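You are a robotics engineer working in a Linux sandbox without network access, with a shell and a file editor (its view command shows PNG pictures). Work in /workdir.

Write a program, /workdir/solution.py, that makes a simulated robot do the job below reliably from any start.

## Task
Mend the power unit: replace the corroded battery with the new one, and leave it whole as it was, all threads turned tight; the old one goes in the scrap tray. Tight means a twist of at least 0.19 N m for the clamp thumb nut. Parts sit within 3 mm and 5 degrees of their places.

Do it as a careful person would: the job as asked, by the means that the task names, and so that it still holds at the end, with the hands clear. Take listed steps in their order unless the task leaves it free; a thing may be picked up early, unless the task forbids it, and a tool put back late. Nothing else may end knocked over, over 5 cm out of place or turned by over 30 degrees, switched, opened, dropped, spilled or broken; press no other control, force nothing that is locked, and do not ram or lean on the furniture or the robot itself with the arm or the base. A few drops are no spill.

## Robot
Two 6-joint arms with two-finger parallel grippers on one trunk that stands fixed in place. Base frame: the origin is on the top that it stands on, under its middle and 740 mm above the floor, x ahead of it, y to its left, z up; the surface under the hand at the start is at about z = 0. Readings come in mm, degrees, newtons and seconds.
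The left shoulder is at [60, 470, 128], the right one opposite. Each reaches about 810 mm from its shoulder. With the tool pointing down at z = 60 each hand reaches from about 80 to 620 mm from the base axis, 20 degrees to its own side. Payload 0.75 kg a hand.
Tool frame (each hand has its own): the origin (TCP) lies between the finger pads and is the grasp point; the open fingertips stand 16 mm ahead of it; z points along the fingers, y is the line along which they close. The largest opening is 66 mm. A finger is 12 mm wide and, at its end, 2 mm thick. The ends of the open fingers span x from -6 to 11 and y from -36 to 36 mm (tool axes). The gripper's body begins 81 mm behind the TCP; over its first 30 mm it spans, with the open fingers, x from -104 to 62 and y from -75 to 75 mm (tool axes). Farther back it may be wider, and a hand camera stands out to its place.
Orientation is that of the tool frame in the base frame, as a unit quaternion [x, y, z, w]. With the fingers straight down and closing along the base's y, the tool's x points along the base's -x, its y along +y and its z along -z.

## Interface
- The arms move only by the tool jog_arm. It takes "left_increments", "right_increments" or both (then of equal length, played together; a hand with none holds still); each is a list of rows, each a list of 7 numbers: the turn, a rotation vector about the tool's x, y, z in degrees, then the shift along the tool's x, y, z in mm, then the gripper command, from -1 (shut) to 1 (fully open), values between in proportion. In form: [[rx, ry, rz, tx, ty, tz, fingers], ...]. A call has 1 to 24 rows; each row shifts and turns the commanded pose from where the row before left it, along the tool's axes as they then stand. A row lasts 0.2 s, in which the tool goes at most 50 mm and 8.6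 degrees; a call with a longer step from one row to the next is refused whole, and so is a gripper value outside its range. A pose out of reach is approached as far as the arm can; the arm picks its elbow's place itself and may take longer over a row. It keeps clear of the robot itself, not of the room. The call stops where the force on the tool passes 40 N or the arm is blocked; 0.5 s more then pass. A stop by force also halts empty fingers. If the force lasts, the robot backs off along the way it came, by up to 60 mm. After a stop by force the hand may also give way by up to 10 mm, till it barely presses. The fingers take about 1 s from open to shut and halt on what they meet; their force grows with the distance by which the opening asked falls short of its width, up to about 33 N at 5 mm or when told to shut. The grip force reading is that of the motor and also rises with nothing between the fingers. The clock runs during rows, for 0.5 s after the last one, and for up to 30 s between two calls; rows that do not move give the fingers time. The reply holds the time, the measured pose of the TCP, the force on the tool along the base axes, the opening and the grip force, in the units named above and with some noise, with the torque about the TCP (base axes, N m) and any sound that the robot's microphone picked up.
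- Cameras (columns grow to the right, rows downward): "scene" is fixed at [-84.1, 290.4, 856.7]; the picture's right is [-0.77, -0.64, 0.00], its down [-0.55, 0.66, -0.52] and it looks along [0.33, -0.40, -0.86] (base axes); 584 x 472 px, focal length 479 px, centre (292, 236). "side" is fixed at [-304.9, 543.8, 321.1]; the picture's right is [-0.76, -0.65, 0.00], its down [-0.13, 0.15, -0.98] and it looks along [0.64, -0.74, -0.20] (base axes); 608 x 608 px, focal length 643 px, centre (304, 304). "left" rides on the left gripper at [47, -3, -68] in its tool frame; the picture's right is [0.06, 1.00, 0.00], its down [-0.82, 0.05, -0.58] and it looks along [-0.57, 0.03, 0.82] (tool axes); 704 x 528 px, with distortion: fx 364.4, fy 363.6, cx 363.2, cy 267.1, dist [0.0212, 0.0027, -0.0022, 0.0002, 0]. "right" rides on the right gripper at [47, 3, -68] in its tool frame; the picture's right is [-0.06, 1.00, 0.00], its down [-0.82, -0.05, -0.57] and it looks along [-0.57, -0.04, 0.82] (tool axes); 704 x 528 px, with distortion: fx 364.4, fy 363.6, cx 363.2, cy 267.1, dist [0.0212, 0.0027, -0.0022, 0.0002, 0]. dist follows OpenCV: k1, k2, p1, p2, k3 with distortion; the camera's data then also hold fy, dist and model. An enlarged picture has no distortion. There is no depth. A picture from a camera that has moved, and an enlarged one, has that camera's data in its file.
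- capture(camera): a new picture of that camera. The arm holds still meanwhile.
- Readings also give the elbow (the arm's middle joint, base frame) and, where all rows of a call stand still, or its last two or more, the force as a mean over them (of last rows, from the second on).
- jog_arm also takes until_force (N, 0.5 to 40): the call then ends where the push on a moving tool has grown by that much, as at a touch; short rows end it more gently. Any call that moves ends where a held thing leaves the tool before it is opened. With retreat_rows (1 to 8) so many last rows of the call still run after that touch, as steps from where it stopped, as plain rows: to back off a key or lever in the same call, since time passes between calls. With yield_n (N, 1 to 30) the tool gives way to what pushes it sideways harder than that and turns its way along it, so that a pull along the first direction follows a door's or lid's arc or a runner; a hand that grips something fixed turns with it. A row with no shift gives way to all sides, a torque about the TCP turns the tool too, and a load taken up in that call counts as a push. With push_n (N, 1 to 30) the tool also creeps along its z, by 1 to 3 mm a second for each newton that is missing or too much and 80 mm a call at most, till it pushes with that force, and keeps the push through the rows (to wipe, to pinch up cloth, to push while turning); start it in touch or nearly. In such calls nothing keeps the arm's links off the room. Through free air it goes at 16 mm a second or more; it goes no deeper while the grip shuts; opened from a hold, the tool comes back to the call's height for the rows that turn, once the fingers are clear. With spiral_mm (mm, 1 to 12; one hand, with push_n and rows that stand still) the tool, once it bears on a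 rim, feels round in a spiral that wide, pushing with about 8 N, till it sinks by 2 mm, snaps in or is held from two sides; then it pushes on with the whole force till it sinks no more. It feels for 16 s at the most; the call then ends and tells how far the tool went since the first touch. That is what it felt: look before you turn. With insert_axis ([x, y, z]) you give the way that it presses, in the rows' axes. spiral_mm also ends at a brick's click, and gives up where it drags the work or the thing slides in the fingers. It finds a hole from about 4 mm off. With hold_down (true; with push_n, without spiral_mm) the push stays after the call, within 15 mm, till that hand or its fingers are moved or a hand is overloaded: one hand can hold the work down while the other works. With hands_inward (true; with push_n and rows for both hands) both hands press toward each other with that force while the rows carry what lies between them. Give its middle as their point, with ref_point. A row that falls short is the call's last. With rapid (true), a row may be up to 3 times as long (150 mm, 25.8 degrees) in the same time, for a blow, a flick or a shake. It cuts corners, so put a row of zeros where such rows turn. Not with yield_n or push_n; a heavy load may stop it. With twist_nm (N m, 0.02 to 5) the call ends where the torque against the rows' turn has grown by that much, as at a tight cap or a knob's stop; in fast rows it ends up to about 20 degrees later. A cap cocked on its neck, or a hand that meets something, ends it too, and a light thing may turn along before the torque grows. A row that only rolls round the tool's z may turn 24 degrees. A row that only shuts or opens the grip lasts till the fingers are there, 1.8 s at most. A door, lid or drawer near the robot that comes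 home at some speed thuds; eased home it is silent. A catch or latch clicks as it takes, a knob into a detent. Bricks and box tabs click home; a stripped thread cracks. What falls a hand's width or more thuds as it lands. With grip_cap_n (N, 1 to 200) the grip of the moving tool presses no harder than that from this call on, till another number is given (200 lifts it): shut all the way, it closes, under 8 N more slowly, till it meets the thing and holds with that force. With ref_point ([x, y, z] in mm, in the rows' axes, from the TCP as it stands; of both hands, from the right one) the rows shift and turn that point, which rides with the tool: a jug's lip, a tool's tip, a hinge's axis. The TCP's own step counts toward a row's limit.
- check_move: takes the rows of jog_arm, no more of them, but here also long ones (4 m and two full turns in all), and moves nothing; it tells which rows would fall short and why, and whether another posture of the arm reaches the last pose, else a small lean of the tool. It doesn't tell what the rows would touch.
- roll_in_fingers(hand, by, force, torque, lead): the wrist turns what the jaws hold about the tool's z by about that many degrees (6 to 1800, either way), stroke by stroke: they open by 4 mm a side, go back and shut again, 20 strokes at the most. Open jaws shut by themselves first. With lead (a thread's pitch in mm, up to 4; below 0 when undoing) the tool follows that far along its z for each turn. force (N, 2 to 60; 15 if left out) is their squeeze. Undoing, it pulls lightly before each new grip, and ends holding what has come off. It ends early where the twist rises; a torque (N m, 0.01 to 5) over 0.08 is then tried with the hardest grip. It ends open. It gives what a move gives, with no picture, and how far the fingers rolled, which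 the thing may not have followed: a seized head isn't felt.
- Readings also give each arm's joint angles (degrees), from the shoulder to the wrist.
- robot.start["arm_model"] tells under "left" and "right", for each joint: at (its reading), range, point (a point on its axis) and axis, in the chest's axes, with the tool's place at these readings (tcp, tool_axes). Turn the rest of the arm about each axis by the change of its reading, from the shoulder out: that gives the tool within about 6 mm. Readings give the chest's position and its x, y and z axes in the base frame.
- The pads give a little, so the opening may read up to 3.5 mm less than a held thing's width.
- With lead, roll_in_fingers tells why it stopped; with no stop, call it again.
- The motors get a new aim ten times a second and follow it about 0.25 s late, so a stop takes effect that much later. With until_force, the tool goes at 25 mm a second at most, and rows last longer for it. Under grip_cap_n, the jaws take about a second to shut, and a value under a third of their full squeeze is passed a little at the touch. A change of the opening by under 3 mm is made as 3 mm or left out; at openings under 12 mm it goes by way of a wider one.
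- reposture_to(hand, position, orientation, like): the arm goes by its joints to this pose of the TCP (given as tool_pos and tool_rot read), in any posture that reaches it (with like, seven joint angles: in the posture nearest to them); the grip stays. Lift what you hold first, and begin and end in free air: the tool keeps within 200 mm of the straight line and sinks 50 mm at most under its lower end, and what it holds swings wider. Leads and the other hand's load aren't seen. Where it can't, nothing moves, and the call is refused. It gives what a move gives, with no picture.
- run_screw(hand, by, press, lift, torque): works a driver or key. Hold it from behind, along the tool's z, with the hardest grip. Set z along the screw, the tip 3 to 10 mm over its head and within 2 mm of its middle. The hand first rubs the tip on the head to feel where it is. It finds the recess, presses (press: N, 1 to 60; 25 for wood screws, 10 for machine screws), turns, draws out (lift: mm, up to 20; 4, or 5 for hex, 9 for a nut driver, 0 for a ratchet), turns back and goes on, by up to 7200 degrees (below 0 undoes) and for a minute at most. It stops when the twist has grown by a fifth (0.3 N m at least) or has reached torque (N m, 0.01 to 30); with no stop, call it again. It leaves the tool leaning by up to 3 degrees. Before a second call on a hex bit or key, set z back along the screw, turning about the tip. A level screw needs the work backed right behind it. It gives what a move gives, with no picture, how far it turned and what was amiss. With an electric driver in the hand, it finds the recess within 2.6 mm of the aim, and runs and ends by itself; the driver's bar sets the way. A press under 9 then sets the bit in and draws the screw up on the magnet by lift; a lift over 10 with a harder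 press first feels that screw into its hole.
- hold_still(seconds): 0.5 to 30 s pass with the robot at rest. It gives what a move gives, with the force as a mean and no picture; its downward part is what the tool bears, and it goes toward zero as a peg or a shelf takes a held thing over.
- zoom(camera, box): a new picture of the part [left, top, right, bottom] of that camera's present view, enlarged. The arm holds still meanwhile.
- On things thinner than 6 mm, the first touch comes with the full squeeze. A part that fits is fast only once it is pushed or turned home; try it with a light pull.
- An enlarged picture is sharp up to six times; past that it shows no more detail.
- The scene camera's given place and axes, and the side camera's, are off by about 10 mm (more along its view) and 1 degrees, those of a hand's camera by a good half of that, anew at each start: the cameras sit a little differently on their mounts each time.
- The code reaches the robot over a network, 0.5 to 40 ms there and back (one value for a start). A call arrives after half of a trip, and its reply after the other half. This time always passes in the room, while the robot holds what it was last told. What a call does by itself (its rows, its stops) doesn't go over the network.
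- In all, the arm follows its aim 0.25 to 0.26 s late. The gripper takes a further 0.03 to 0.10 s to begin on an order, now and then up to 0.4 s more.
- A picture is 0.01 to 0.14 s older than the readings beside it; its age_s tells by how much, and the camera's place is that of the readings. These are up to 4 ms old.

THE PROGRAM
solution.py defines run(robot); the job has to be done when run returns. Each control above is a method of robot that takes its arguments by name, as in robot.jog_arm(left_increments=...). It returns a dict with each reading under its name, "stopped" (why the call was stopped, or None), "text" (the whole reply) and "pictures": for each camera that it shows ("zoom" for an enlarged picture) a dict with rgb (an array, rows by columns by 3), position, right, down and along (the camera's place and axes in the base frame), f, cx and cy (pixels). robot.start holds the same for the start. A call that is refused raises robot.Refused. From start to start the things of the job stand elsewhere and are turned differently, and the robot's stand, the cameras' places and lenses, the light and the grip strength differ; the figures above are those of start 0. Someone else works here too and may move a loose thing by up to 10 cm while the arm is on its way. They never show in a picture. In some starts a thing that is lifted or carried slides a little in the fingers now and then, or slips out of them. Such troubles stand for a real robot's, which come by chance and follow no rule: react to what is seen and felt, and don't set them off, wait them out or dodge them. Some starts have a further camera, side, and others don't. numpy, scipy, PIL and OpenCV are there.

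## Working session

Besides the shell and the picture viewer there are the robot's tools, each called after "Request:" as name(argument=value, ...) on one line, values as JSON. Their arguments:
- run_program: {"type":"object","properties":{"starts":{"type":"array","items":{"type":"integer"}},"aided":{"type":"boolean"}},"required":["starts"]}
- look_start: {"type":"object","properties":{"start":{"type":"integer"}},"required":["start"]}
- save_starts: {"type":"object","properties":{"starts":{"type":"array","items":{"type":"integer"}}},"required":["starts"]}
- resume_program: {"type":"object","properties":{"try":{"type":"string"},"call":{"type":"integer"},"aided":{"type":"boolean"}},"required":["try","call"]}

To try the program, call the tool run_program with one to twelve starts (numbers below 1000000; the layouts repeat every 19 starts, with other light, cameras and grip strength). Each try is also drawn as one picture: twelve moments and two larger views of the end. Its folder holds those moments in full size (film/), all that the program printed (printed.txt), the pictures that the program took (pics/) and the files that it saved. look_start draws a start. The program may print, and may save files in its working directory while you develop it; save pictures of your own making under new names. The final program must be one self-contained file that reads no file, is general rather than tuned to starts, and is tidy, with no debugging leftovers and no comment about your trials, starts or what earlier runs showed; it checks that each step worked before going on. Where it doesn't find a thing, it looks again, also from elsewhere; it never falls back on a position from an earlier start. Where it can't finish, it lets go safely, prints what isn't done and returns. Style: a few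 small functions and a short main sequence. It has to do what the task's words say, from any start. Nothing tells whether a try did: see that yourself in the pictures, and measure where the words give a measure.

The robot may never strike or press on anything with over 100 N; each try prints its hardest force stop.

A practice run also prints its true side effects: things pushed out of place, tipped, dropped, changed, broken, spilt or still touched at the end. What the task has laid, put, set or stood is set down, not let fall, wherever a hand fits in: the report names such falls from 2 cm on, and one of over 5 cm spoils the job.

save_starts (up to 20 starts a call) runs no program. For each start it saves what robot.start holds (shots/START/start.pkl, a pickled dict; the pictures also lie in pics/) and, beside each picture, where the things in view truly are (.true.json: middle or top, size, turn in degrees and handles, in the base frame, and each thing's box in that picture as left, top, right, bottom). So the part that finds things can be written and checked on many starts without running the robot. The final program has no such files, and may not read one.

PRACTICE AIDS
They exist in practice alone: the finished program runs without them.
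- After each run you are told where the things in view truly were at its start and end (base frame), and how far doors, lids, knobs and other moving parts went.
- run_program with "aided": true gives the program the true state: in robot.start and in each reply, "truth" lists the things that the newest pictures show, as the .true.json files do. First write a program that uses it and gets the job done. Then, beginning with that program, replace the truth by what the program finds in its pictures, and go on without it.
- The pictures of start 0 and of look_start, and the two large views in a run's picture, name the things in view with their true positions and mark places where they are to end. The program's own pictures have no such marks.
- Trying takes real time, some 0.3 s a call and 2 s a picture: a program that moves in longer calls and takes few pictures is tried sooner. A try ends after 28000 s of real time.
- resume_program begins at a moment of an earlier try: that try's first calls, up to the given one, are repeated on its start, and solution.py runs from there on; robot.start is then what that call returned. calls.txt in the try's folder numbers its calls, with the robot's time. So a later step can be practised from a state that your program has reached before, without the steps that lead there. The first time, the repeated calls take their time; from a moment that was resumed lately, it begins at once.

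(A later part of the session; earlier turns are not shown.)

```bash
cd /workdir; ls; cat src/a_base.py
```

```text
__pycache__
dev
pics
runs
shots
solution.py
src
st_b0.pkl
st_c0.pkl
st_c1.pkl
st_e0.pkl
st_m0.pkl
st_m1.pkl
st_n0.pkl
st_n1.pkl
st_n2.pkl
st_o0.pkl
start0
tools
"""Replace the battery of the power unit. Lengths are in mm, angles in degrees.

Each hand camera matches solid models of the things to the edges in its picture. A few such
views of the unit calibrate the arms; a fresh view precedes every grasp and every fitting.
"""
import itertools

import cv2
import numpy as np
from numpy.linalg import inv, norm
from scipy.optimize import least_squares
from scipy.spatial import ConvexHull
from scipy.spatial.transform import Rotation


class Trouble(Exception):
    """A step did not work out."""


# ---------------------------------------------------------------- geometry

def pose(shift=(0, 0, 0), turn=(0, 0, 0)):
    T = np.eye(4)
    T[:3, :3] = cv2.Rodrigues(np.radians(np.array(turn, float)))[0]
    T[:3, 3] = shift
    return T


def pose_of(origin, axes):
    return pose(origin, Rotation.from_matrix(np.transpose(axes)).as_rotvec(degrees=True))


def down(point, yaw):
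    """The tool at a point, fingers down."""
    return pose(point, (0, 0, yaw)) @ pose(turn=(0, 180, 0))


def raised(T, height):
    return pose((0, 0, height)) @ T


def gap(A, B):
    """The shift and the turn that take pose A to pose B."""
    turn = Rotation.from_matrix(B[:3, :3] @ A[:3, :3].T).as_rotvec(degrees=True)
    return np.r_[B[:3, 3] - A[:3, 3], turn]


def apply(T, points):
    return np.asarray(points, float) @ T[:3, :3].T + T[:3, 3]


def grid(*axes):
    return np.stack(np.meshgrid(*axes, indexing="ij"), -1).reshape(-1, len(axes)).astype(float)


class Solid:
    """A coloured convex body. One that is not 'matched' only hides others."""

    def __init__(self, corners, colour, matched=True):
        self.corners, self.colour, self.matched = np.array(corners, float), colour, matched
        hull = ConvexHull(self.corners)
        faces = hull.equations
        self.planes = faces[np.unique(faces.round(5), axis=0, return_index=True)[1]]
        edges = np.array([(i, j, *np.delete(hull.simplices[i], k))
                          for i, near in enumerate(hull.neighbors) for k, j in enumerate(near)
                          if j > i and faces[i, :3] @ faces[j, :3] < 0.99999])
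        self.edge_faces, self.edges = faces[edges[:, :2]], self.corners[edges[:, 2:]]

    def heights(self, points):
        return points @ self.planes[:, :3].T + self.planes[:, 3]

    def hit(self, eye, rays):
        slope = rays @ self.planes[:, :3].T
        reach = -self.heights(eye) / np.where(abs(slope) < 1e-9, 1e-9, slope)
        enter = np.where(slope <= -1e-9, reach, 0).max(1)
        leave = np.where(slope > -1e-9, reach, np.inf).min(1)
        return np.where(enter < leave, enter, np.inf)


def box(x, y, z, colour, bevel=0, matched=True):
    corners = grid(x, y, z)
    if bevel:
        inward = np.sign(corners.mean(0) - corners) * bevel
        corners = np.vstack([corners + inward * axes for axes in 1 - np.eye(3)])
    return Solid(corners, colour, matched)


def drum(y, radius, z, colour):
    angles = np.arange(12) * np.pi / 6
    corners = [(radius * np.cos(a), y + radius * np.sin(a), h) for a in angles for h in z]
    return Solid(corners, colour, matched=False)


def walls(x, y, z, thick, colour):
    return [box((x[0], x[0] + thick), y, z, colour), box((x[1] - thick, x[1]), y, z, colour),
            box(x, (y[0], y[0] + thick), z, colour), box(x, (y[1] - thick, y[1]), z, colour)]


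def cast(bodies, eye, rays):
    """How far each ray goes till it meets one of the bodies, and the colour there."""
    depth, colour = np.full(len(rays), np.inf), np.tile(np.array(TABLE, float), (len(rays), 1))
    for solids, T in bodies:
        own_eye, own_rays = apply(inv(T), eye), rays @ T[:3, :3]
        for solid in solids:
            reach = solid.hit(own_eye, own_rays)
            colour[reach < depth] = solid.colour
            depth = np.minimum(reach, depth)
    return depth, colour


# ---------------------------------------------------------------- the things

TABLE, CREAM, BLACK, DARK = (120, 122, 120), (205, 195, 170), (40, 38, 36), (58, 56, 54)
GREY, STEEL, RED, BLUE = (112, 104, 90), (150, 150, 150), (160, 35, 30), (30, 80, 160)
YELLOW, GREEN, BOARD, LIME = (220, 165, 30), (38, 100, 55), (18, 72, 42), (60, 140, 70)
STUDS = (-68, 68)

UNIT = [box((-47, 103), (-100, 160), (0, 6.3), CREAM),
        *walls((-47, 103), (-100, 160), (0, 22.7), 2.8, CREAM)[1:],
        *walls((-26.15, 26.15), (-53.15, 53.15), (6.3, 18.1), 3.8, BLACK),
        box((63.9, 98.3), (-84.7, 75.1), (6.3, 9.7), BOARD),
        box((91, 98.5), (-67, 62), (9.7, 20), LIME, matched=False),
        box((-26, -7.6), (112.2, 148), (6.3, 20), LIME),
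        box((27.2, 88.5), (104.7, 149.9), (6.3, 39.4), DARK),
        box((43, 72.9), (100.3, 154), (6.3, 45.2), YELLOW, bevel=4.8),
        box((30.3, 47.7), (27.1, 44.7), (6.3, 58.4), BLACK),
        box((30.3, 47.7), (-44.7, -27.1), (6.3, 58.4), RED),
        *[box((35, 43), (y - 4, y + 4), (58.4, 64.8), YELLOW, matched=False) for y in (-36, 36)],
        *[drum(y, 3, (6.3, 77), STEEL) for y in STUDS]]
TRAY = [box((-60, 60), (-85, 85), (0, 4), RED), *walls((-60, 60), (-85, 85), (0, 30), 3, RED)]
CONNECTOR = [box((-18.6, 18.6), (-45.8, 45.8), (0, 10), YELLOW),
             box((-7, 7), (-20, 20), (10, 26), YELLOW),
             box((-1, 4), (-36, -30), (10, 10.1), RED, matched=False),
             box((3, 6), (31, 39), (10, 10.1), BLACK, matched=False)]
BAR = [box((-8.85, 8.85), (-81.85, 81.85), (0, 10), BLUE)]
NUT = [drum(0, 12, (0, 12), STEEL)]


def battery(colour):
    return [box((-21.35, 21.35), (-48.35, 48.35), (0, 52), colour),
            box((10, 21), (-45, -27), (52, 52.2), RED), box((10, 21), (27, 45), (52, 52.2), BLACK),
            *[box((12, 19), (y - 3.5, y + 3.5), (52, 55), STEEL, matched=False) for y in (-36, 36)]]


def gripper(opening):
    """The fingers, their carriers and the camera, in the tool frame."""
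    solids = [box((30, 70), (-25, 25), (-100, -58), BLACK, matched=False)]
    for side in (1, -1):
        def section(x, y, z):
            return grid(x, side * (opening / 2 + np.array(y)), [z])
        tip, knuckle = section((-2, 8), (0, 1.6), 16), section((-14.6, 18), (3, 16.8), -24)
        root = [*section((-15, 20), (2, 30), -24), *section((-25, 36), (3, 45), -55)]
        solids += [Solid([*tip, *knuckle], BLACK), Solid(root, BLACK, matched=False)]
    return solids


class Thing:
    """Its frame stands on the middle of its foot, with y along its length."""

    def __init__(self, name, solids, grip=0, width=0, seat=(0, 0, 0), entry=0):
        self.name, self.solids = name, solids
        self.grip = grip            # height of the TCP when it is held
        self.width = width          # across the fingers
        self.seat = pose(seat)      # its place in the unit
        self.entry = entry          # height over the seat at which it first meets the unit
        self.carrier, self.place = None, None

    @property
    def pose(self):
        return self.carrier.pose @ self.place if self.carrier else self.place

    def put(self, T, carrier=None):
        """Note where it is, and whether the unit or an arm carries it."""
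        self.carrier, self.place = carrier, inv(carrier.pose) @ T if carrier else T


# ---------------------------------------------------------------- seeing

def camera_pose(data):
    return pose_of(data["position"], [data["right"], data["down"], data["along"]])


class Picture:
    """A camera's picture; 'fingers' are the bodies that always stand in its way."""

    def __init__(self, data, place=None, fingers=()):
        self.image = cv2.GaussianBlur(data["rgb"].astype(np.float32), (0, 0), 0.7)
        self.place, self.fingers = camera_pose(data) if place is None else place, list(fingers)
        self.focal = np.array([data["f"], data.get("fy", data["f"])])
        self.centre = np.array([data["cx"], data["cy"]]) - 0.5
        self.dist = np.array(data.get("dist", np.zeros(5)), float)

    def pixels(self, T, points):
        seen = apply(inv(self.place) @ T, points)
        xy = seen[..., :2] / np.maximum(seen[..., 2:], 1e-3)
        r2 = np.minimum((xy * xy).sum(-1, keepdims=True), 4)
        k1, k2, p1, p2, _ = self.dist
        scale = 1 + k1 * r2 + k2 * r2 * r2 + 2 * (xy @ (p2, p1))[..., None]
        return (xy * scale + r2 * (p2, p1)) * self.focal + self.centre

    def trace(self, bodies, pixels):
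        flat = ((pixels - self.centre) / self.focal).reshape(-1, 1, 2)
        xy = cv2.undistortPoints(flat, np.eye(3), self.dist)[:, 0]
        rays = np.c_[xy, np.ones(len(xy))] @ self.place[:3, :3].T
        return cast([*bodies, *self.fingers], self.place[:3, 3], rays)

    def shows(self, pixels):
        return ((pixels > 4) & (pixels < np.array(self.image.shape[1::-1]) - 5)).all(-1)

    def clear(self):
        """An image that is 1 where no finger is in the way and 0 elsewhere."""
        rows, columns = self.image.shape[:2]
        pixels = grid(np.arange(2, rows, 4), np.arange(2, columns, 4))[:, ::-1]
        free = np.isinf(self.trace([], pixels)[0]).reshape(len(range(2, rows, 4)), -1)
        return cv2.resize(cv2.erode(free.astype(np.float32), None), (columns, rows))


def sample(image, pixels):
    return cv2.remap(image, pixels.astype(np.float32), None, cv2.INTER_LINEAR)


def shades(rgb):
    """Hue and, with less weight, brightness; other light only adds a constant to them."""
    mix = np.array([[1, -1, 0], [0.5, 0.5, -1], [0.15, 0.15, 0.15]], np.float32)
    return np.log(np.float32(rgb) + 12) @ mix.T


def marks(bodies, eye, count, margin=14):
    """Points that the eye sees on a thing and on the table around it, with their colours."""
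    corners = np.vstack([apply(T, solid.corners) for solids, T in bodies for solid in solids])
    shadow = (eye + (corners - eye) * eye[2] / np.maximum(eye[2] - corners[:, 2:], 50))[:, :2]
    low, size = shadow.min(0) - margin, np.ptp(shadow, axis=0) + 2 * margin
    counts = np.ceil(size * np.sqrt(count / size.prod()))
    rays = grid(*[a + s * (np.arange(n) + 0.5) / n for a, s, n in zip(low, size, counts)], [0]) - eye
    depth, colour = cast(bodies, eye, rays)
    return eye + np.minimum(depth, 1)[:, None] * rays, colour


def spot(picture, bodies, middle, span):
    """A thing's rough pose on the table, within a span around a point, and how well it fits."""
    image, clear = shades(picture.image), picture.clear()
    neutral = (clear > 0.95) & (norm(image[..., :2], axis=-1) < 0.4)
    image = cv2.GaussianBlur(np.dstack([image - np.median(image[neutral], axis=0), clear]), (0, 0), 1.5)
    best, around = pose((*middle, 0)), np.arange(0, 360, 15)
    for turns, reach, step, count in ((around[::2], span, 14, 70), (around, (42, 42), 7, 200),
                                      (grid(range(-12, 13, 3), (0, 180)).sum(1), (9, 9), 3, 900)):
        shifts, results = grid(*[np.arange(-r, r + 1, step) for r in reach], [0]), []
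        for T in (best @ pose(turn=(0, 0, yaw)) for yaw in turns):
            points, colours = marks(bodies, apply(inv(T), picture.place[:3, 3]), count)
            found = sample(image, picture.pixels(pose(), apply(T, points) + shifts[:, None]))
            shown = found[..., 3:] > 0.95
            a, b = shown * found[..., :3], shown * (shades(colours) - shades(TABLE))
            energy = np.maximum((a * a + b * b).sum((1, 2)), 1.2 * (b * b).sum((1, 2)).max() + 1e-3)
            score = 2 * (a * b).sum((1, 2)) / energy * np.minimum(1, shown.mean((1, 2)) / 0.6)
            results.append((score.max(), pose(shifts[score.argmax()]) @ T))
        score, best = max(results, key=lambda result: result[0])
    return best, score


def outline(picture, bodies, T, others, spacing):
    """Points on the visible outlines: in the model, in the picture, the normals, the colour steps."""
    eye, rows = apply(inv(T), picture.place[:3, 3]), []
    for solid in (solid for solid in bodies[0][0] if solid.matched):
        facing = solid.edge_faces @ (*eye, 1) > 0
        for a, b in solid.edges[facing[:, 0] != facing[:, 1]]:
            count = round(norm(b - a) * picture.focal[0] / norm((a + b) / 2 - eye) / spacing) or 1
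            rows += [(a + (b - a) * (k + 0.5) / count, b - a, solid.corners.mean(0), solid.colour)
                     for k in range(count)]
    points, along, inside, colour = np.transpose(rows, (1, 0, 2))
    pixels = picture.pixels(T, points)
    normal = (picture.pixels(T, points + 0.001 * along) - pixels)[:, ::-1] * (1, -1)
    inward = picture.pixels(T, points + 0.01 * (inside - points)) - pixels
    normal *= (-np.sign((inward * normal).sum(1)) / (norm(normal, axis=1) + 1e-12))[:, None]
    depth = apply(inv(picture.place) @ T, points)[:, 2]
    scene = [(solids, T @ place) for solids, place in bodies] + others
    (behind, beside), (before, own) = (picture.trace(scene, pixels + s * normal) for s in (1.5, -1.5))
    step = colour - beside
    keep = (picture.shows(pixels) & (own == colour).all(1) & (behind > depth - 3)
            & (abs(before - depth) < 25) & (norm(step, axis=1) > 25))
    if keep.sum() < 25:
        raise Trouble("too little of the thing is in view")
    return points[keep], pixels[keep], normal[keep], step[keep]


def nudged(T, change, pivot):
    return T @ pose((0, 0, pivot)) @ pose(change[:3], change[3:]) @ pose((0, 0, -pivot))


def pixel_rates(picture, T, points, pivot):
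    """How the points move in the picture with each of the six ways to change the pose."""
    now = picture.pixels(T, points)
    return np.array([picture.pixels(nudged(T, e / 100, pivot), points) - now for e in np.eye(6)]) * 100


def search_edges(picture, bodies, T, others, doubt, pivot):
    """Try many poses about T, from coarse to fine, for the one whose outline lies on edges."""
    points, pixels, normal, step = outline(picture, bodies, T, others, 7)
    rates = pixel_rates(picture, T, points, pivot) * doubt[:, None, None]
    ways, effect, _ = np.linalg.svd((rates * normal).sum(-1) / np.sqrt(len(points)), False)
    size = norm(step, axis=1, keepdims=True)
    step = (step / size / (size + 30)).astype(np.float32)
    rng = np.random.default_rng(0)
    tries, blur = rng.normal(0, 1.3, (3000, 6)), max(effect[0] / 3, 2)
    while True:
        image, at = cv2.GaussianBlur(picture.image, (0, 0), 0.6 * blur), np.tensordot(tries, rates, 1)
        inner, outer = (np.clip(pixels + at + s * normal, 0, np.array(image.shape[1::-1]) - 1)
                        for s in (-blur, blur))
        rise = np.einsum("tpc,pc->tp", sample(image, inner) - sample(image, outer), step)
        tries = tries[np.argsort(0.003 * (tries ** 2).sum(1) - np.tanh(2 * rise).mean(1))[:40]]
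        if blur <= 1.5:
            return nudged(T, tries[0] * doubt, pivot)
        spread = rng.normal(size=(1500, 6)) * np.minimum(0.5 * blur / (effect + 1e-6), 0.5)
        tries, blur = np.vstack([tries, rng.choice(tries, 1500) + spread @ ways.T]), 0.72 * blur


def nearest_edges(picture, pixels, normal, step, reach):
    """How far along each normal the expected colour step lies, and whether there is one."""
    offsets = np.arange(-reach - 2, reach + 3)
    profile = sample(picture.image, pixels[:, None] + offsets[:, None] * normal[:, None])
    rise = np.einsum("poc,pc->po", profile[:, :-2] - profile[:, 2:], step / norm(step, axis=1)[:, None])
    before, here, after, offsets = rise[:, :-2], rise[:, 1:-1], rise[:, 2:], offsets[2:-2]
    merit = (here >= before) * (here >= after) * (here > 5) * np.sqrt(abs(here))
    best = np.arange(len(pixels)), (merit * np.exp(-0.5 * (offsets / reach) ** 2)).argmax(1)
    fraction = 0.5 * (before - after) / np.minimum(before - 2 * here + after, -1e-6)
    return offsets[best[1]] + np.clip(fraction[best], -0.5, 0.5), merit[best] > 0


def fit_edges(picture, bodies, guess, others, doubt, pivot):
    """The pose that lays the outline on the picture's edges, and the share of it that fits."""
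    doubt = np.array(doubt, float)
    T = search_edges(picture, bodies, guess, others, doubt, pivot)
    for reach in (5, 4, 3, 2):
        points, pixels, normal, step = outline(picture, bodies, T, others, 5)
        miss, found = nearest_edges(picture, pixels, normal, step, reach)
        rates = (pixel_rates(picture, T, points, pivot) * normal).sum(-1)
        moved = gap(pose(), pose((0, 0, -pivot)) @ inv(guess) @ T @ pose((0, 0, pivot)))
        change = np.zeros(6)
        for scale in reach / np.array([2, 3, 4, 5, 5]):
            weight = 0.1 * found / (scale + (miss - change @ rates) ** 2 / scale) ** 2
            change = np.linalg.solve(rates * weight @ rates.T + np.diag(doubt ** -2),
                                     rates @ (weight * miss) - moved / doubt ** 2)
        T = nudged(T, change, pivot)
    return T, np.mean(found & (abs(miss - change @ rates) < 1))


def fit_rings(picture, guess, span, scale=4):
    """A nut's pose from the circles of its hole and its rim, and how clearly they show."""
    def plane(half):
        steps = np.arange(-half * scale, half * scale + 1) / scale
        return grid(steps, steps, [12]).reshape(len(steps), len(steps), 3)

    points, ring = plane(span + 13), plane(13) @ (1, 1j, 0)
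    pixels = picture.pixels(guess, points)
    image = cv2.GaussianBlur(np.log(sample(picture.image, pixels).mean(-1) + 20), (0, 0), 1)
    slope = (np.gradient(image, axis=0) + 1j * np.gradient(image, axis=1)) * scale
    slope *= sample(picture.clear(), pixels) > 0.95
    lines = slope ** 2 / (abs(slope) ** 2 + 0.05 ** 2)
    score = 1
    for field, order, radius, width in ((lines, 2, 3.3, 0.4), (lines, 2, 11, 0.7)):
        band = np.exp(-0.5 * ((abs(ring) - radius) / width) ** 2)
        kernel = band / band.sum() * np.exp(1j * order * np.angle(ring))
        match = sum(cv2.matchTemplate(part(field).astype(np.float32), part(kernel).astype(np.float32),
                                      cv2.TM_CCORR) for part in (np.real, np.imag))
        score = score * np.sqrt(np.maximum(match, 0))
    best = np.array(np.unravel_index(score.argmax(), score.shape)) / scale - span
    return guess @ pose((*best, 0)), score.max()
```

```bash
cd /workdir; cat src/b_arm.py; cat src/z_hooks.py; cat tools/mk.sh
```

```text
# ---------------------------------------------------------------- the arms

JOINTS = [0, 1, 3, 4, 5, 6]                             # the model's third joint is fixed
PLAY = np.array([0.09, 0.85, 0.23, 0.1, 0.17, 0.08])    # friction leaves each joint this far behind
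FINE = np.array([0.04, 0.15, 0.05, 0.05, 0.05, 0.1])    # smaller steps are not worth making
SHOULDER = np.eye(6)[1]
SAG = np.array([0, -0.6, 0, 0, 0, 0])                   # the aim that makes up for the arm's weight
WRIST, STRETCH, REACH = 200, 590, 568                   # wrist to TCP; shoulder to wrist; to work
OVER_ALL = 95                                           # clears everything on the unit


class Arm:
    """Poses are true ones: the joint readings 'q' with the calibrated 'offset' added."""

    def __init__(self, robot, name):
        self.robot, self.name = robot, name
        model, chest = robot.start["arm_model"][name], np.array(robot.start["chest position"])
        self.points, self.axes, self.zero, self.limits = (
            np.array(model[key])[JOINTS] for key in ("point", "axis", "at", "range"))
        self.points += chest
        self.shoulder, self.home = self.points[1], pose_of(chest + model["tcp"], model["tool_axes"])
        self.sense = np.sign(self.axes[5] @ self.home[:3, 2])
        self.offset, self.opening, self.held, self.views = np.zeros(6), 66, None, []
        self.read(robot.start)
        self.aim = self.q
        self.given_mount = inv(self.pose) @ camera_pose(robot.start["pictures"][name])
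        self.mount = self.rough_mount = self.given_mount

    def chain(self, q):
        """The tool's pose at these joint angles, and its rates of change with them."""
        T, axes, points = pose(), [], []
        for point, axis, angle in zip(self.points, self.axes, q - self.zero):
            axes.append(T[:3, :3] @ axis)
            points.append(apply(T, point))
            turn = pose(turn=axis * angle)
            turn[:3, 3] = point - apply(turn, point)
            T = T @ turn
        T = T @ self.home
        return T, np.hstack([np.radians(np.cross(axes, T[:3, 3] - points)), axes]).T

    def solve(self, goal, q):
        for _ in range(40):
            T, rates = self.chain(q)
            step = np.linalg.lstsq(rates, gap(T, goal), rcond=None)[0]
            q = q + step / max(1, abs(step).max() / 15)
            if abs(step).max() < 0.01:
                break
        return (q + 180) % 360 - 180

    def joints_for(self, goal):
        """The readings at a pose; the tool leans outward if it can't get there otherwise."""
        outward = goal[:3, 3] - self.shoulder
        lean, T = pose(turn=np.cross(outward, (0, 0, 1)) / norm(outward[:2])), goal.copy()
        for _ in range(60):
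            if norm(outward - WRIST * T[:3, 2]) > STRETCH:
                T[:3, :3] = lean[:3, :3] @ T[:3, :3]
        q = self.solve(T, self.q + self.offset) - self.offset
        return np.clip(q, self.limits[:, 0] + 2, self.limits[:, 1] - 2)

    def distance(self, T):
        return norm(T[:2, 3] - self.shoulder[:2])

    @property
    def pose(self):
        return self.chain(self.q + self.offset)[0]

    def read(self, reply):
        pos, rot, angles, self.width, self.force = (reply[f"{self.name}_{key}"] for key in (
            "tool_pos", "tool_rot", "joint angles", "gripper_width", "ft_force"))
        self.q = self.solve(pose_of(pos, Rotation.from_quat(rot).as_matrix().T), np.array(angles)[JOINTS])
        return reply

    def picture(self):
        data = self.robot.capture(camera=self.name)["pictures"][self.name]
        self.q = self.solve(camera_pose(data) @ inv(self.given_mount), self.q)
        return Picture(data, self.pose @ self.mount, [(gripper(self.width)[1:], self.pose)])

    def jog(self, aims, **options):
        """Lead the joints' aim through these angles."""
        at, rows = self.chain(self.aim + SAG)[0], []
        for goal in (self.chain(aim + SAG)[0] for aim in aims):
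            step = gap(pose(), inv(at) @ goal)
            for left in range(int(max(norm(step[:3]) / 45, norm(step[3:]) / 8)) + 1, 0, -1):
                step = gap(pose(), inv(at) @ goal) / left
                shift, turn = step[:3].round(1), step[3:].round(2)
                rows.append([*turn.tolist(), *shift.tolist()])
                at = at @ pose(shift, turn)
        self.aim = aims[-1]
        return self.play(rows, **options)

    def play(self, rows, **options):
        rows, heard = [[*row, float(self.opening / 33 - 1)] for row in rows], ""
        for first in range(0, len(rows), 24):
            reply = self.read(self.robot.jog_arm(**{self.name + "_increments": rows[first:first + 24]},
                                                 **options))
            heard += reply["text"]
            if reply["stopped"]:
                self.aim = self.q - SAG
                raise Trouble(reply["stopped"])
        return heard

    def forget_push(self):
        self.aim = self.q + np.clip(self.aim - self.q, -PLAY, PLAY)

    def move(self, goal, step=30, touching=False):
        """Go in a straight line, each joint aimed ahead by as much as friction holds it back."""
        start, way = self.pose[:3, 3], self.joints_for(goal) - self.q
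        ahead = np.where(abs(way) > FINE, np.sign(way) * PLAY, np.clip(self.aim - self.q, -PLAY, PLAY))
        count, aims = int(max(norm(goal[:3, 3] - start) / step, abs(way).max() / 7)) + 1, []
        for part in np.arange(1, count + 1) / count:
            T = self.chain(self.q + self.offset + part * way)[0]
            T[:3, 3] = start + part * (goal[:3, 3] - start)
            aims.append(self.joints_for(T) + ahead)
        heard = self.jog(aims)
        if not touching:
            self.forget_push()
        return heard

    def settle(self, goal, within=0.5):
        """Move and correct, till the tool is within so many mm sideways and as many degrees."""
        for _ in range(12):
            self.move(goal, step=10)
            if norm(gap(self.pose, goal) * (1, 1, 0.25, 0.7, 0.7, 1.2)) < within:
                break

    def hover(self, goal, height):
        """The pose above a goal from which the shoulder alone leads down to it."""
        return self.chain(self.joints_for(goal) + self.offset - SHOULDER * np.degrees(height / self.distance(goal)))[0]

    def dip(self, depth, force):
        """Sink by the shoulder alone, which keeps the tool best on its line; whether it touched."""
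        level, free = self.pose[2, 3] - depth, self.force[2]
        aim = self.aim + SHOULDER * (self.q + 0.7 * PLAY - self.aim)
        for step in np.arange(0.2, 5, 0.2):
            self.jog([aim + SHOULDER * step])
            print("      dip", gap(pose(), self.pose)[:3], self.force)
            if self.force[2] > free + force or self.pose[2, 3] < level:
                break
        return self.pose[2, 3] > level

    def feel_around(self):
        """Press down and search in a spiral for the way in."""
        reply = self.read(self.robot.jog_arm(**{self.name + "_increments": [[0] * 6 + [-1]] * 3},
                                             push_n=8, spiral_mm=3))
        self.aim = self.q - SAG
        self.forget_push()

    def travel(self, goal):
        """Go up, across and down, so that the fingers and what they hold clear the unit."""
        level = OVER_ALL + (self.held.grip if self.held else 16)
        if norm(gap(self.pose, goal)[[0, 1, 5]]) > 15:
            if self.pose[2, 3] < level - 5:
                self.move(raised(self.pose, level - self.pose[2, 3]), step=20)
            if goal[2, 3] < level:
                self.move(raised(goal, level - goal[2, 3]))
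        self.move(goal, step=20 if goal[2, 3] < level else 30)

    def lower(self, goal, force):
        """Sink toward a pose and on past it, till something pushes back with this force."""
        heard, free = "", min(self.force[2], 0)
        for height in np.arange(self.pose[2, 3] - goal[2, 3] - 2, -12 - force, -2):
            heard += self.move(raised(goal, height), step=1.5, touching=True)
            if self.force[2] > free + force:
                return heard
        raise Trouble("nothing was felt under the tool")

    def twist(self, angle, **options):
        """Roll the wrist alone to this angle, counted clockwise from its middle."""
        turn = angle - self.sense * self.aim[5]
        count = int(abs(turn) / 22) + 1
        step = round(float(turn) / count, 2)
        self.aim = self.aim + (0, 0, 0, 0, 0, self.sense * step * count)
        self.play([[0, 0, step, 0, 0, 0]] * count, **options)

    def gives(self):
        """Whether what the fingers hold follows a light pull."""
        start, aim = self.pose, self.aim
        for height in range(2, 16, 2):
            self.move(raised(start, height), touching=True)
            print("      pull", height, gap(start, self.pose)[:3], self.force)
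            if self.force[2] < -10:
                break
            if self.pose[2, 3] > start[2, 3] + 4:
                return True
        self.jog([aim])
        return False

    def open(self, opening):
        self.opening, self.held = opening, None
        self.play([[0] * 6] * 3)

    def rest(self):
        goal = down((260, self.shoulder[1], 250), 0)
        if norm(gap(self.pose, goal)) > 40:
            self.travel(goal)


def calibrate(arms, unit):
    """Find the joint offsets and camera mounts under which all views agree on the unit's pose."""
    def misfit(x):
        unit.put(pose((*x[:2], 0), (0, 0, x[2])))
        errors = []
        for arm, own in zip(arms, x[3:].reshape(-1, 12)):
            arm.offset, arm.mount = own[:6], pose(own[6:9], own[9:]) @ arm.rough_mount
            errors += [own / (4, 2, 2, 4, 4, 4, 3, 1, 1, 0.7, 0.7, 0.3)]
            errors += [gap(arm.chain(q + arm.offset)[0] @ arm.mount @ seen, unit.pose)
                       / (0.7, 0.7, 0.7, 0.25, 0.25, 0.25) for q, seen in arm.views]
        return np.concatenate(errors)

    start = np.r_[gap(pose(), unit.pose)[[0, 1, 5]], np.zeros(12 * len(arms))]
    plain = least_squares(misfit, start, max_nfev=15).x
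    misfit(least_squares(misfit, plain, loss="soft_l1", max_nfev=15).x)


def mount_camera(arm):
    """Find where the hand's camera sits, from the outline of the fingers in its picture."""
    picture = Picture(arm.robot.capture(camera=arm.name)["pictures"][arm.name], arm.mount)
    doubt, fingers = (6, 4, 7, 0.4, 0.4, 0.4), [(gripper(arm.width)[1:], pose())]
    tool, share = fit_edges(picture, fingers, pose(), [], doubt, 0)
    arm.mount = arm.rough_mount = inv(tool) @ arm.mount


# ================================================================ DEV HOOKS
import pickle, os, time, traceback
np.set_printoptions(precision=1, suppress=True, linewidth=200)
DEV = dict(n=0, calls=0, truth=[], t=0, last=None)
class Spy:
    def __init__(s, robot): s.r = robot; s.start = robot.start; s.Refused = robot.Refused
    def __getattr__(s, k):
        f = getattr(s.r, k)
        def call(**kw):
            r = f(**kw); DEV['calls'] += 1; DEV['t'] = r.get('time', DEV['t']); DEV['reply'] = r
            if r.get('truth'): DEV['truth'] = r['truth']
            if k != 'capture':
                with open('log.pkl', 'ab') as fh: pickle.dump((DEV['calls'], k, kw, {a: b for a, b in r.items() if a not in ('pictures', 'text')}), fh)
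            extra = [l for l in r['text'].split('\n') if l and not l.startswith(('left', 'right', 'chest', 'time', 'picture', 'truth'))] if k != 'capture' else []
            if extra: print('    #%d' % DEV['calls'], k, kw.get('by', ''), [e[:230] for e in extra])
            return r
        return call
def truth(name):
    key = {'power unit': 'lock power', 'old battery': 'corroded', 'clamp bar': 'clamp bar'}.get(name, name)
    return ' '.join(f"{np.array(t['centre']).astype(int)}y{t['yaw']:.0f}t{t['tilt']}" for t in DEV['truth'] if key in t['name'] and 'centre' in t)
def overlay(picture, bodies, T, others, name):
    im = picture.image[:, :, ::-1].clip(0, 255).astype(np.uint8).copy()
    try:
        if bodies[0][0] is NUT:
            a = np.arange(24) * np.pi / 12; px = np.vstack([picture.pixels(T, np.c_[r * np.cos(a), r * np.sin(a), 12 + 0 * a]) for r in (3.3, 11.3)]); ok = px[:, 0] > 0
        else:
            P, px, N, st = outline(picture, bodies, T, others, 5); m, f = nearest_edges(picture, px, N, st, 2); ok = f & (abs(m) < 1)
        for p, o in zip(px, ok): cv2.circle(im, tuple(np.round(p * 8).astype(int).tolist()), 8, (0, 255, 0) if o else (0, 0, 255), -1, cv2.LINE_AA, 3)
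    except Trouble: pass
    cv2.imwrite(name + '.jpg', im, [1, 88])
def wrap(name, after):
    f = globals()[name]
    def g(*a, **k):
        r = f(*a, **k); after(r, *a, **k); return r
    globals()[name] = g
wrap('fit_edges', lambda r, *a: DEV.update(last=r)); wrap('fit_rings', lambda r, *a: DEV.update(last=r))
wrap('spot', lambda r, p, b, m, s: print('   spot', np.array(m), gap(pose(), r[0])[[0, 1, 5]], round(float(r[1]), 2)))
wrap('mount_camera', lambda r, arm: print('   mount', arm.name, round(DEV['last'][1], 2), arm.mount[:3, 3]))
def after_cal(r, arms, unit):
    if sum(len(a.views) for a in arms) > 10 or VERBOSE > 1:
        for a in arms: print('   cal', a.name, a.offset, gap(a.rough_mount, a.mount), 'res', np.array([norm(gap(a.chain(q + a.offset)[0] @ a.mount @ s, unit.pose)[:3]) for q, s in a.views]))
wrap('calibrate', after_cal)
_look = Bench.look
def look(s, picture, thing, doubt):
    DEV['n'] += 1; before = thing.pose; DEV['last'] = None; bodies, others = s.bodies(thing), s.besides(thing)
    try: return _look(s, picture, thing, doubt)
    finally:
        T, q = DEV['last'] or (before, -1)
        tag = 'L%03d' % DEV['n']; overlay(picture, bodies, T, others, tag)
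        pickle.dump(dict(rgb=cv2.imencode('.png', picture.raw)[1], K=(picture.focal, picture.centre, picture.dist), place=picture.place, fingers=picture.fingers[0][1], width=picture.w, name=thing.name, guess=before, T=T, doubt=doubt,
                         things=[(t.name, None if t.place is None else t.pose, t.carrier and t.carrier.name) for t in s.things]), open(tag + '.pkl', 'wb'))
        print(f'  {tag} #{DEV["calls"]} {thing.name[:9]:9s} q{q:.2f} d', gap(pose(), inv(before) @ T), 'at', gap(pose(), T), truth(thing.name))
Bench.look = look
_init = Picture.__init__
def pinit(s, data, *a): _init(s, data, *a); s.raw = data['rgb']
Picture.__init__ = pinit
_picture = Arm.picture
def picture(s):
    p = _picture(s); p.w = s.width; return p
Arm.picture = picture
_settle = Arm.settle
def settle(s, goal, *a):
    n = DEV['calls']; _settle(s, goal, *a); print('   settle', s.name, DEV['calls'] - n, gap(goal, s.pose))
Arm.settle = settle
_lower = Arm.lower
def lower(s, goal, *a):
    try: return _lower(s, goal, *a)
    finally: print('   lower', gap(goal, s.pose), 'F', DEV['reply'].get(s.name + '_ft_force'))
Arm.lower = lower
wrap('close_on', lambda r, b, arm, t: print('   closed', arm.name, arm.width, gap(pose(), t.place)))
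_fp = Bench.free_place
def fp(s, thing, arms):
    t = time.process_time(); T = _fp(s, thing, arms); print('   place', thing.name, gap(s.unit.pose, T)[[0, 1, 5]], round(time.process_time() - t, 1), 's'); return T
Bench.free_place = fp
def save(bench, name):
    ref = lambda c: None if c is None else ('a', bench.arms.index(c)) if c in bench.arms else ('t', bench.things.index(c))
    pickle.dump(dict(arms=[{k: v for k, v in a.__dict__.items() if k not in ('robot', 'held')} for a in bench.arms], held=[ref(a.held) for a in bench.arms],
                     things=[(t.place, ref(t.carrier), {k: v for k, v in t.__dict__.items() if k in ('turns', 'tight')}) for t in bench.things], calls=DEV['calls']), open(f'st_{name}.pkl', 'wb'))
def restore(robot, f):
    d = pickle.load(open(f, 'rb')); start = robot.start; robot.start = pickle.load(open('/workdir/shots/0/start.pkl', 'rb')); bench = Bench(robot)
    ref = lambda c: None if c is None else (bench.arms if c[0] == 'a' else bench.things)[c[1]]
    for a, v, h in zip(bench.arms, d['arms'], d['held']): a.__dict__.update(v); a.held = ref(h); a.read(start)
    for t, (p, c, e) in zip(bench.things, d['things']): t.place, t.carrier = p, ref(c); t.__dict__.update(e)
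    DEV['calls'] = d['calls']; return bench
def run(robot):
    robot = Spy(robot); bench = restore(robot, '/workdir/runs/%s/st_%s.pkl' % RESUME) if RESUME else Bench(robot)
    if 'experiment' in globals(): return experiment(bench)
    todo = steps(bench); names = [n for n, f in todo]
    try:
        for name, step in todo[names.index(RESUME[1]) if RESUME else 0:names.index(LAST) + 1 if LAST else None]:
            print(f'== {name} call {DEV["calls"]} t {DEV["t"]} cpu {time.process_time():.0f}'); save(bench, name); persist(bench, step)
    except Trouble as e:
        print('TROUBLE', e, 'call', DEV['calls']); print(''.join(traceback.format_tb(e.__traceback__)[1:5])); save(bench, 'trouble')
    print('== end call', DEV['calls']); save(bench, 'end')
#!/bin/bash
# mk.sh 'RESUME' 'LAST' [experiment file]
cd /workdir/src; { cat a_base.py b_arm.py c_job.py; echo; echo "RESUME=${1:-None}; LAST=${2:-None}; VERBOSE=${V:-1}"; cat z_hooks.py; [ -n "$3" ] && cat $3; } > ../solution.py; python3 -m py_compile ../solution.py && echo built
```

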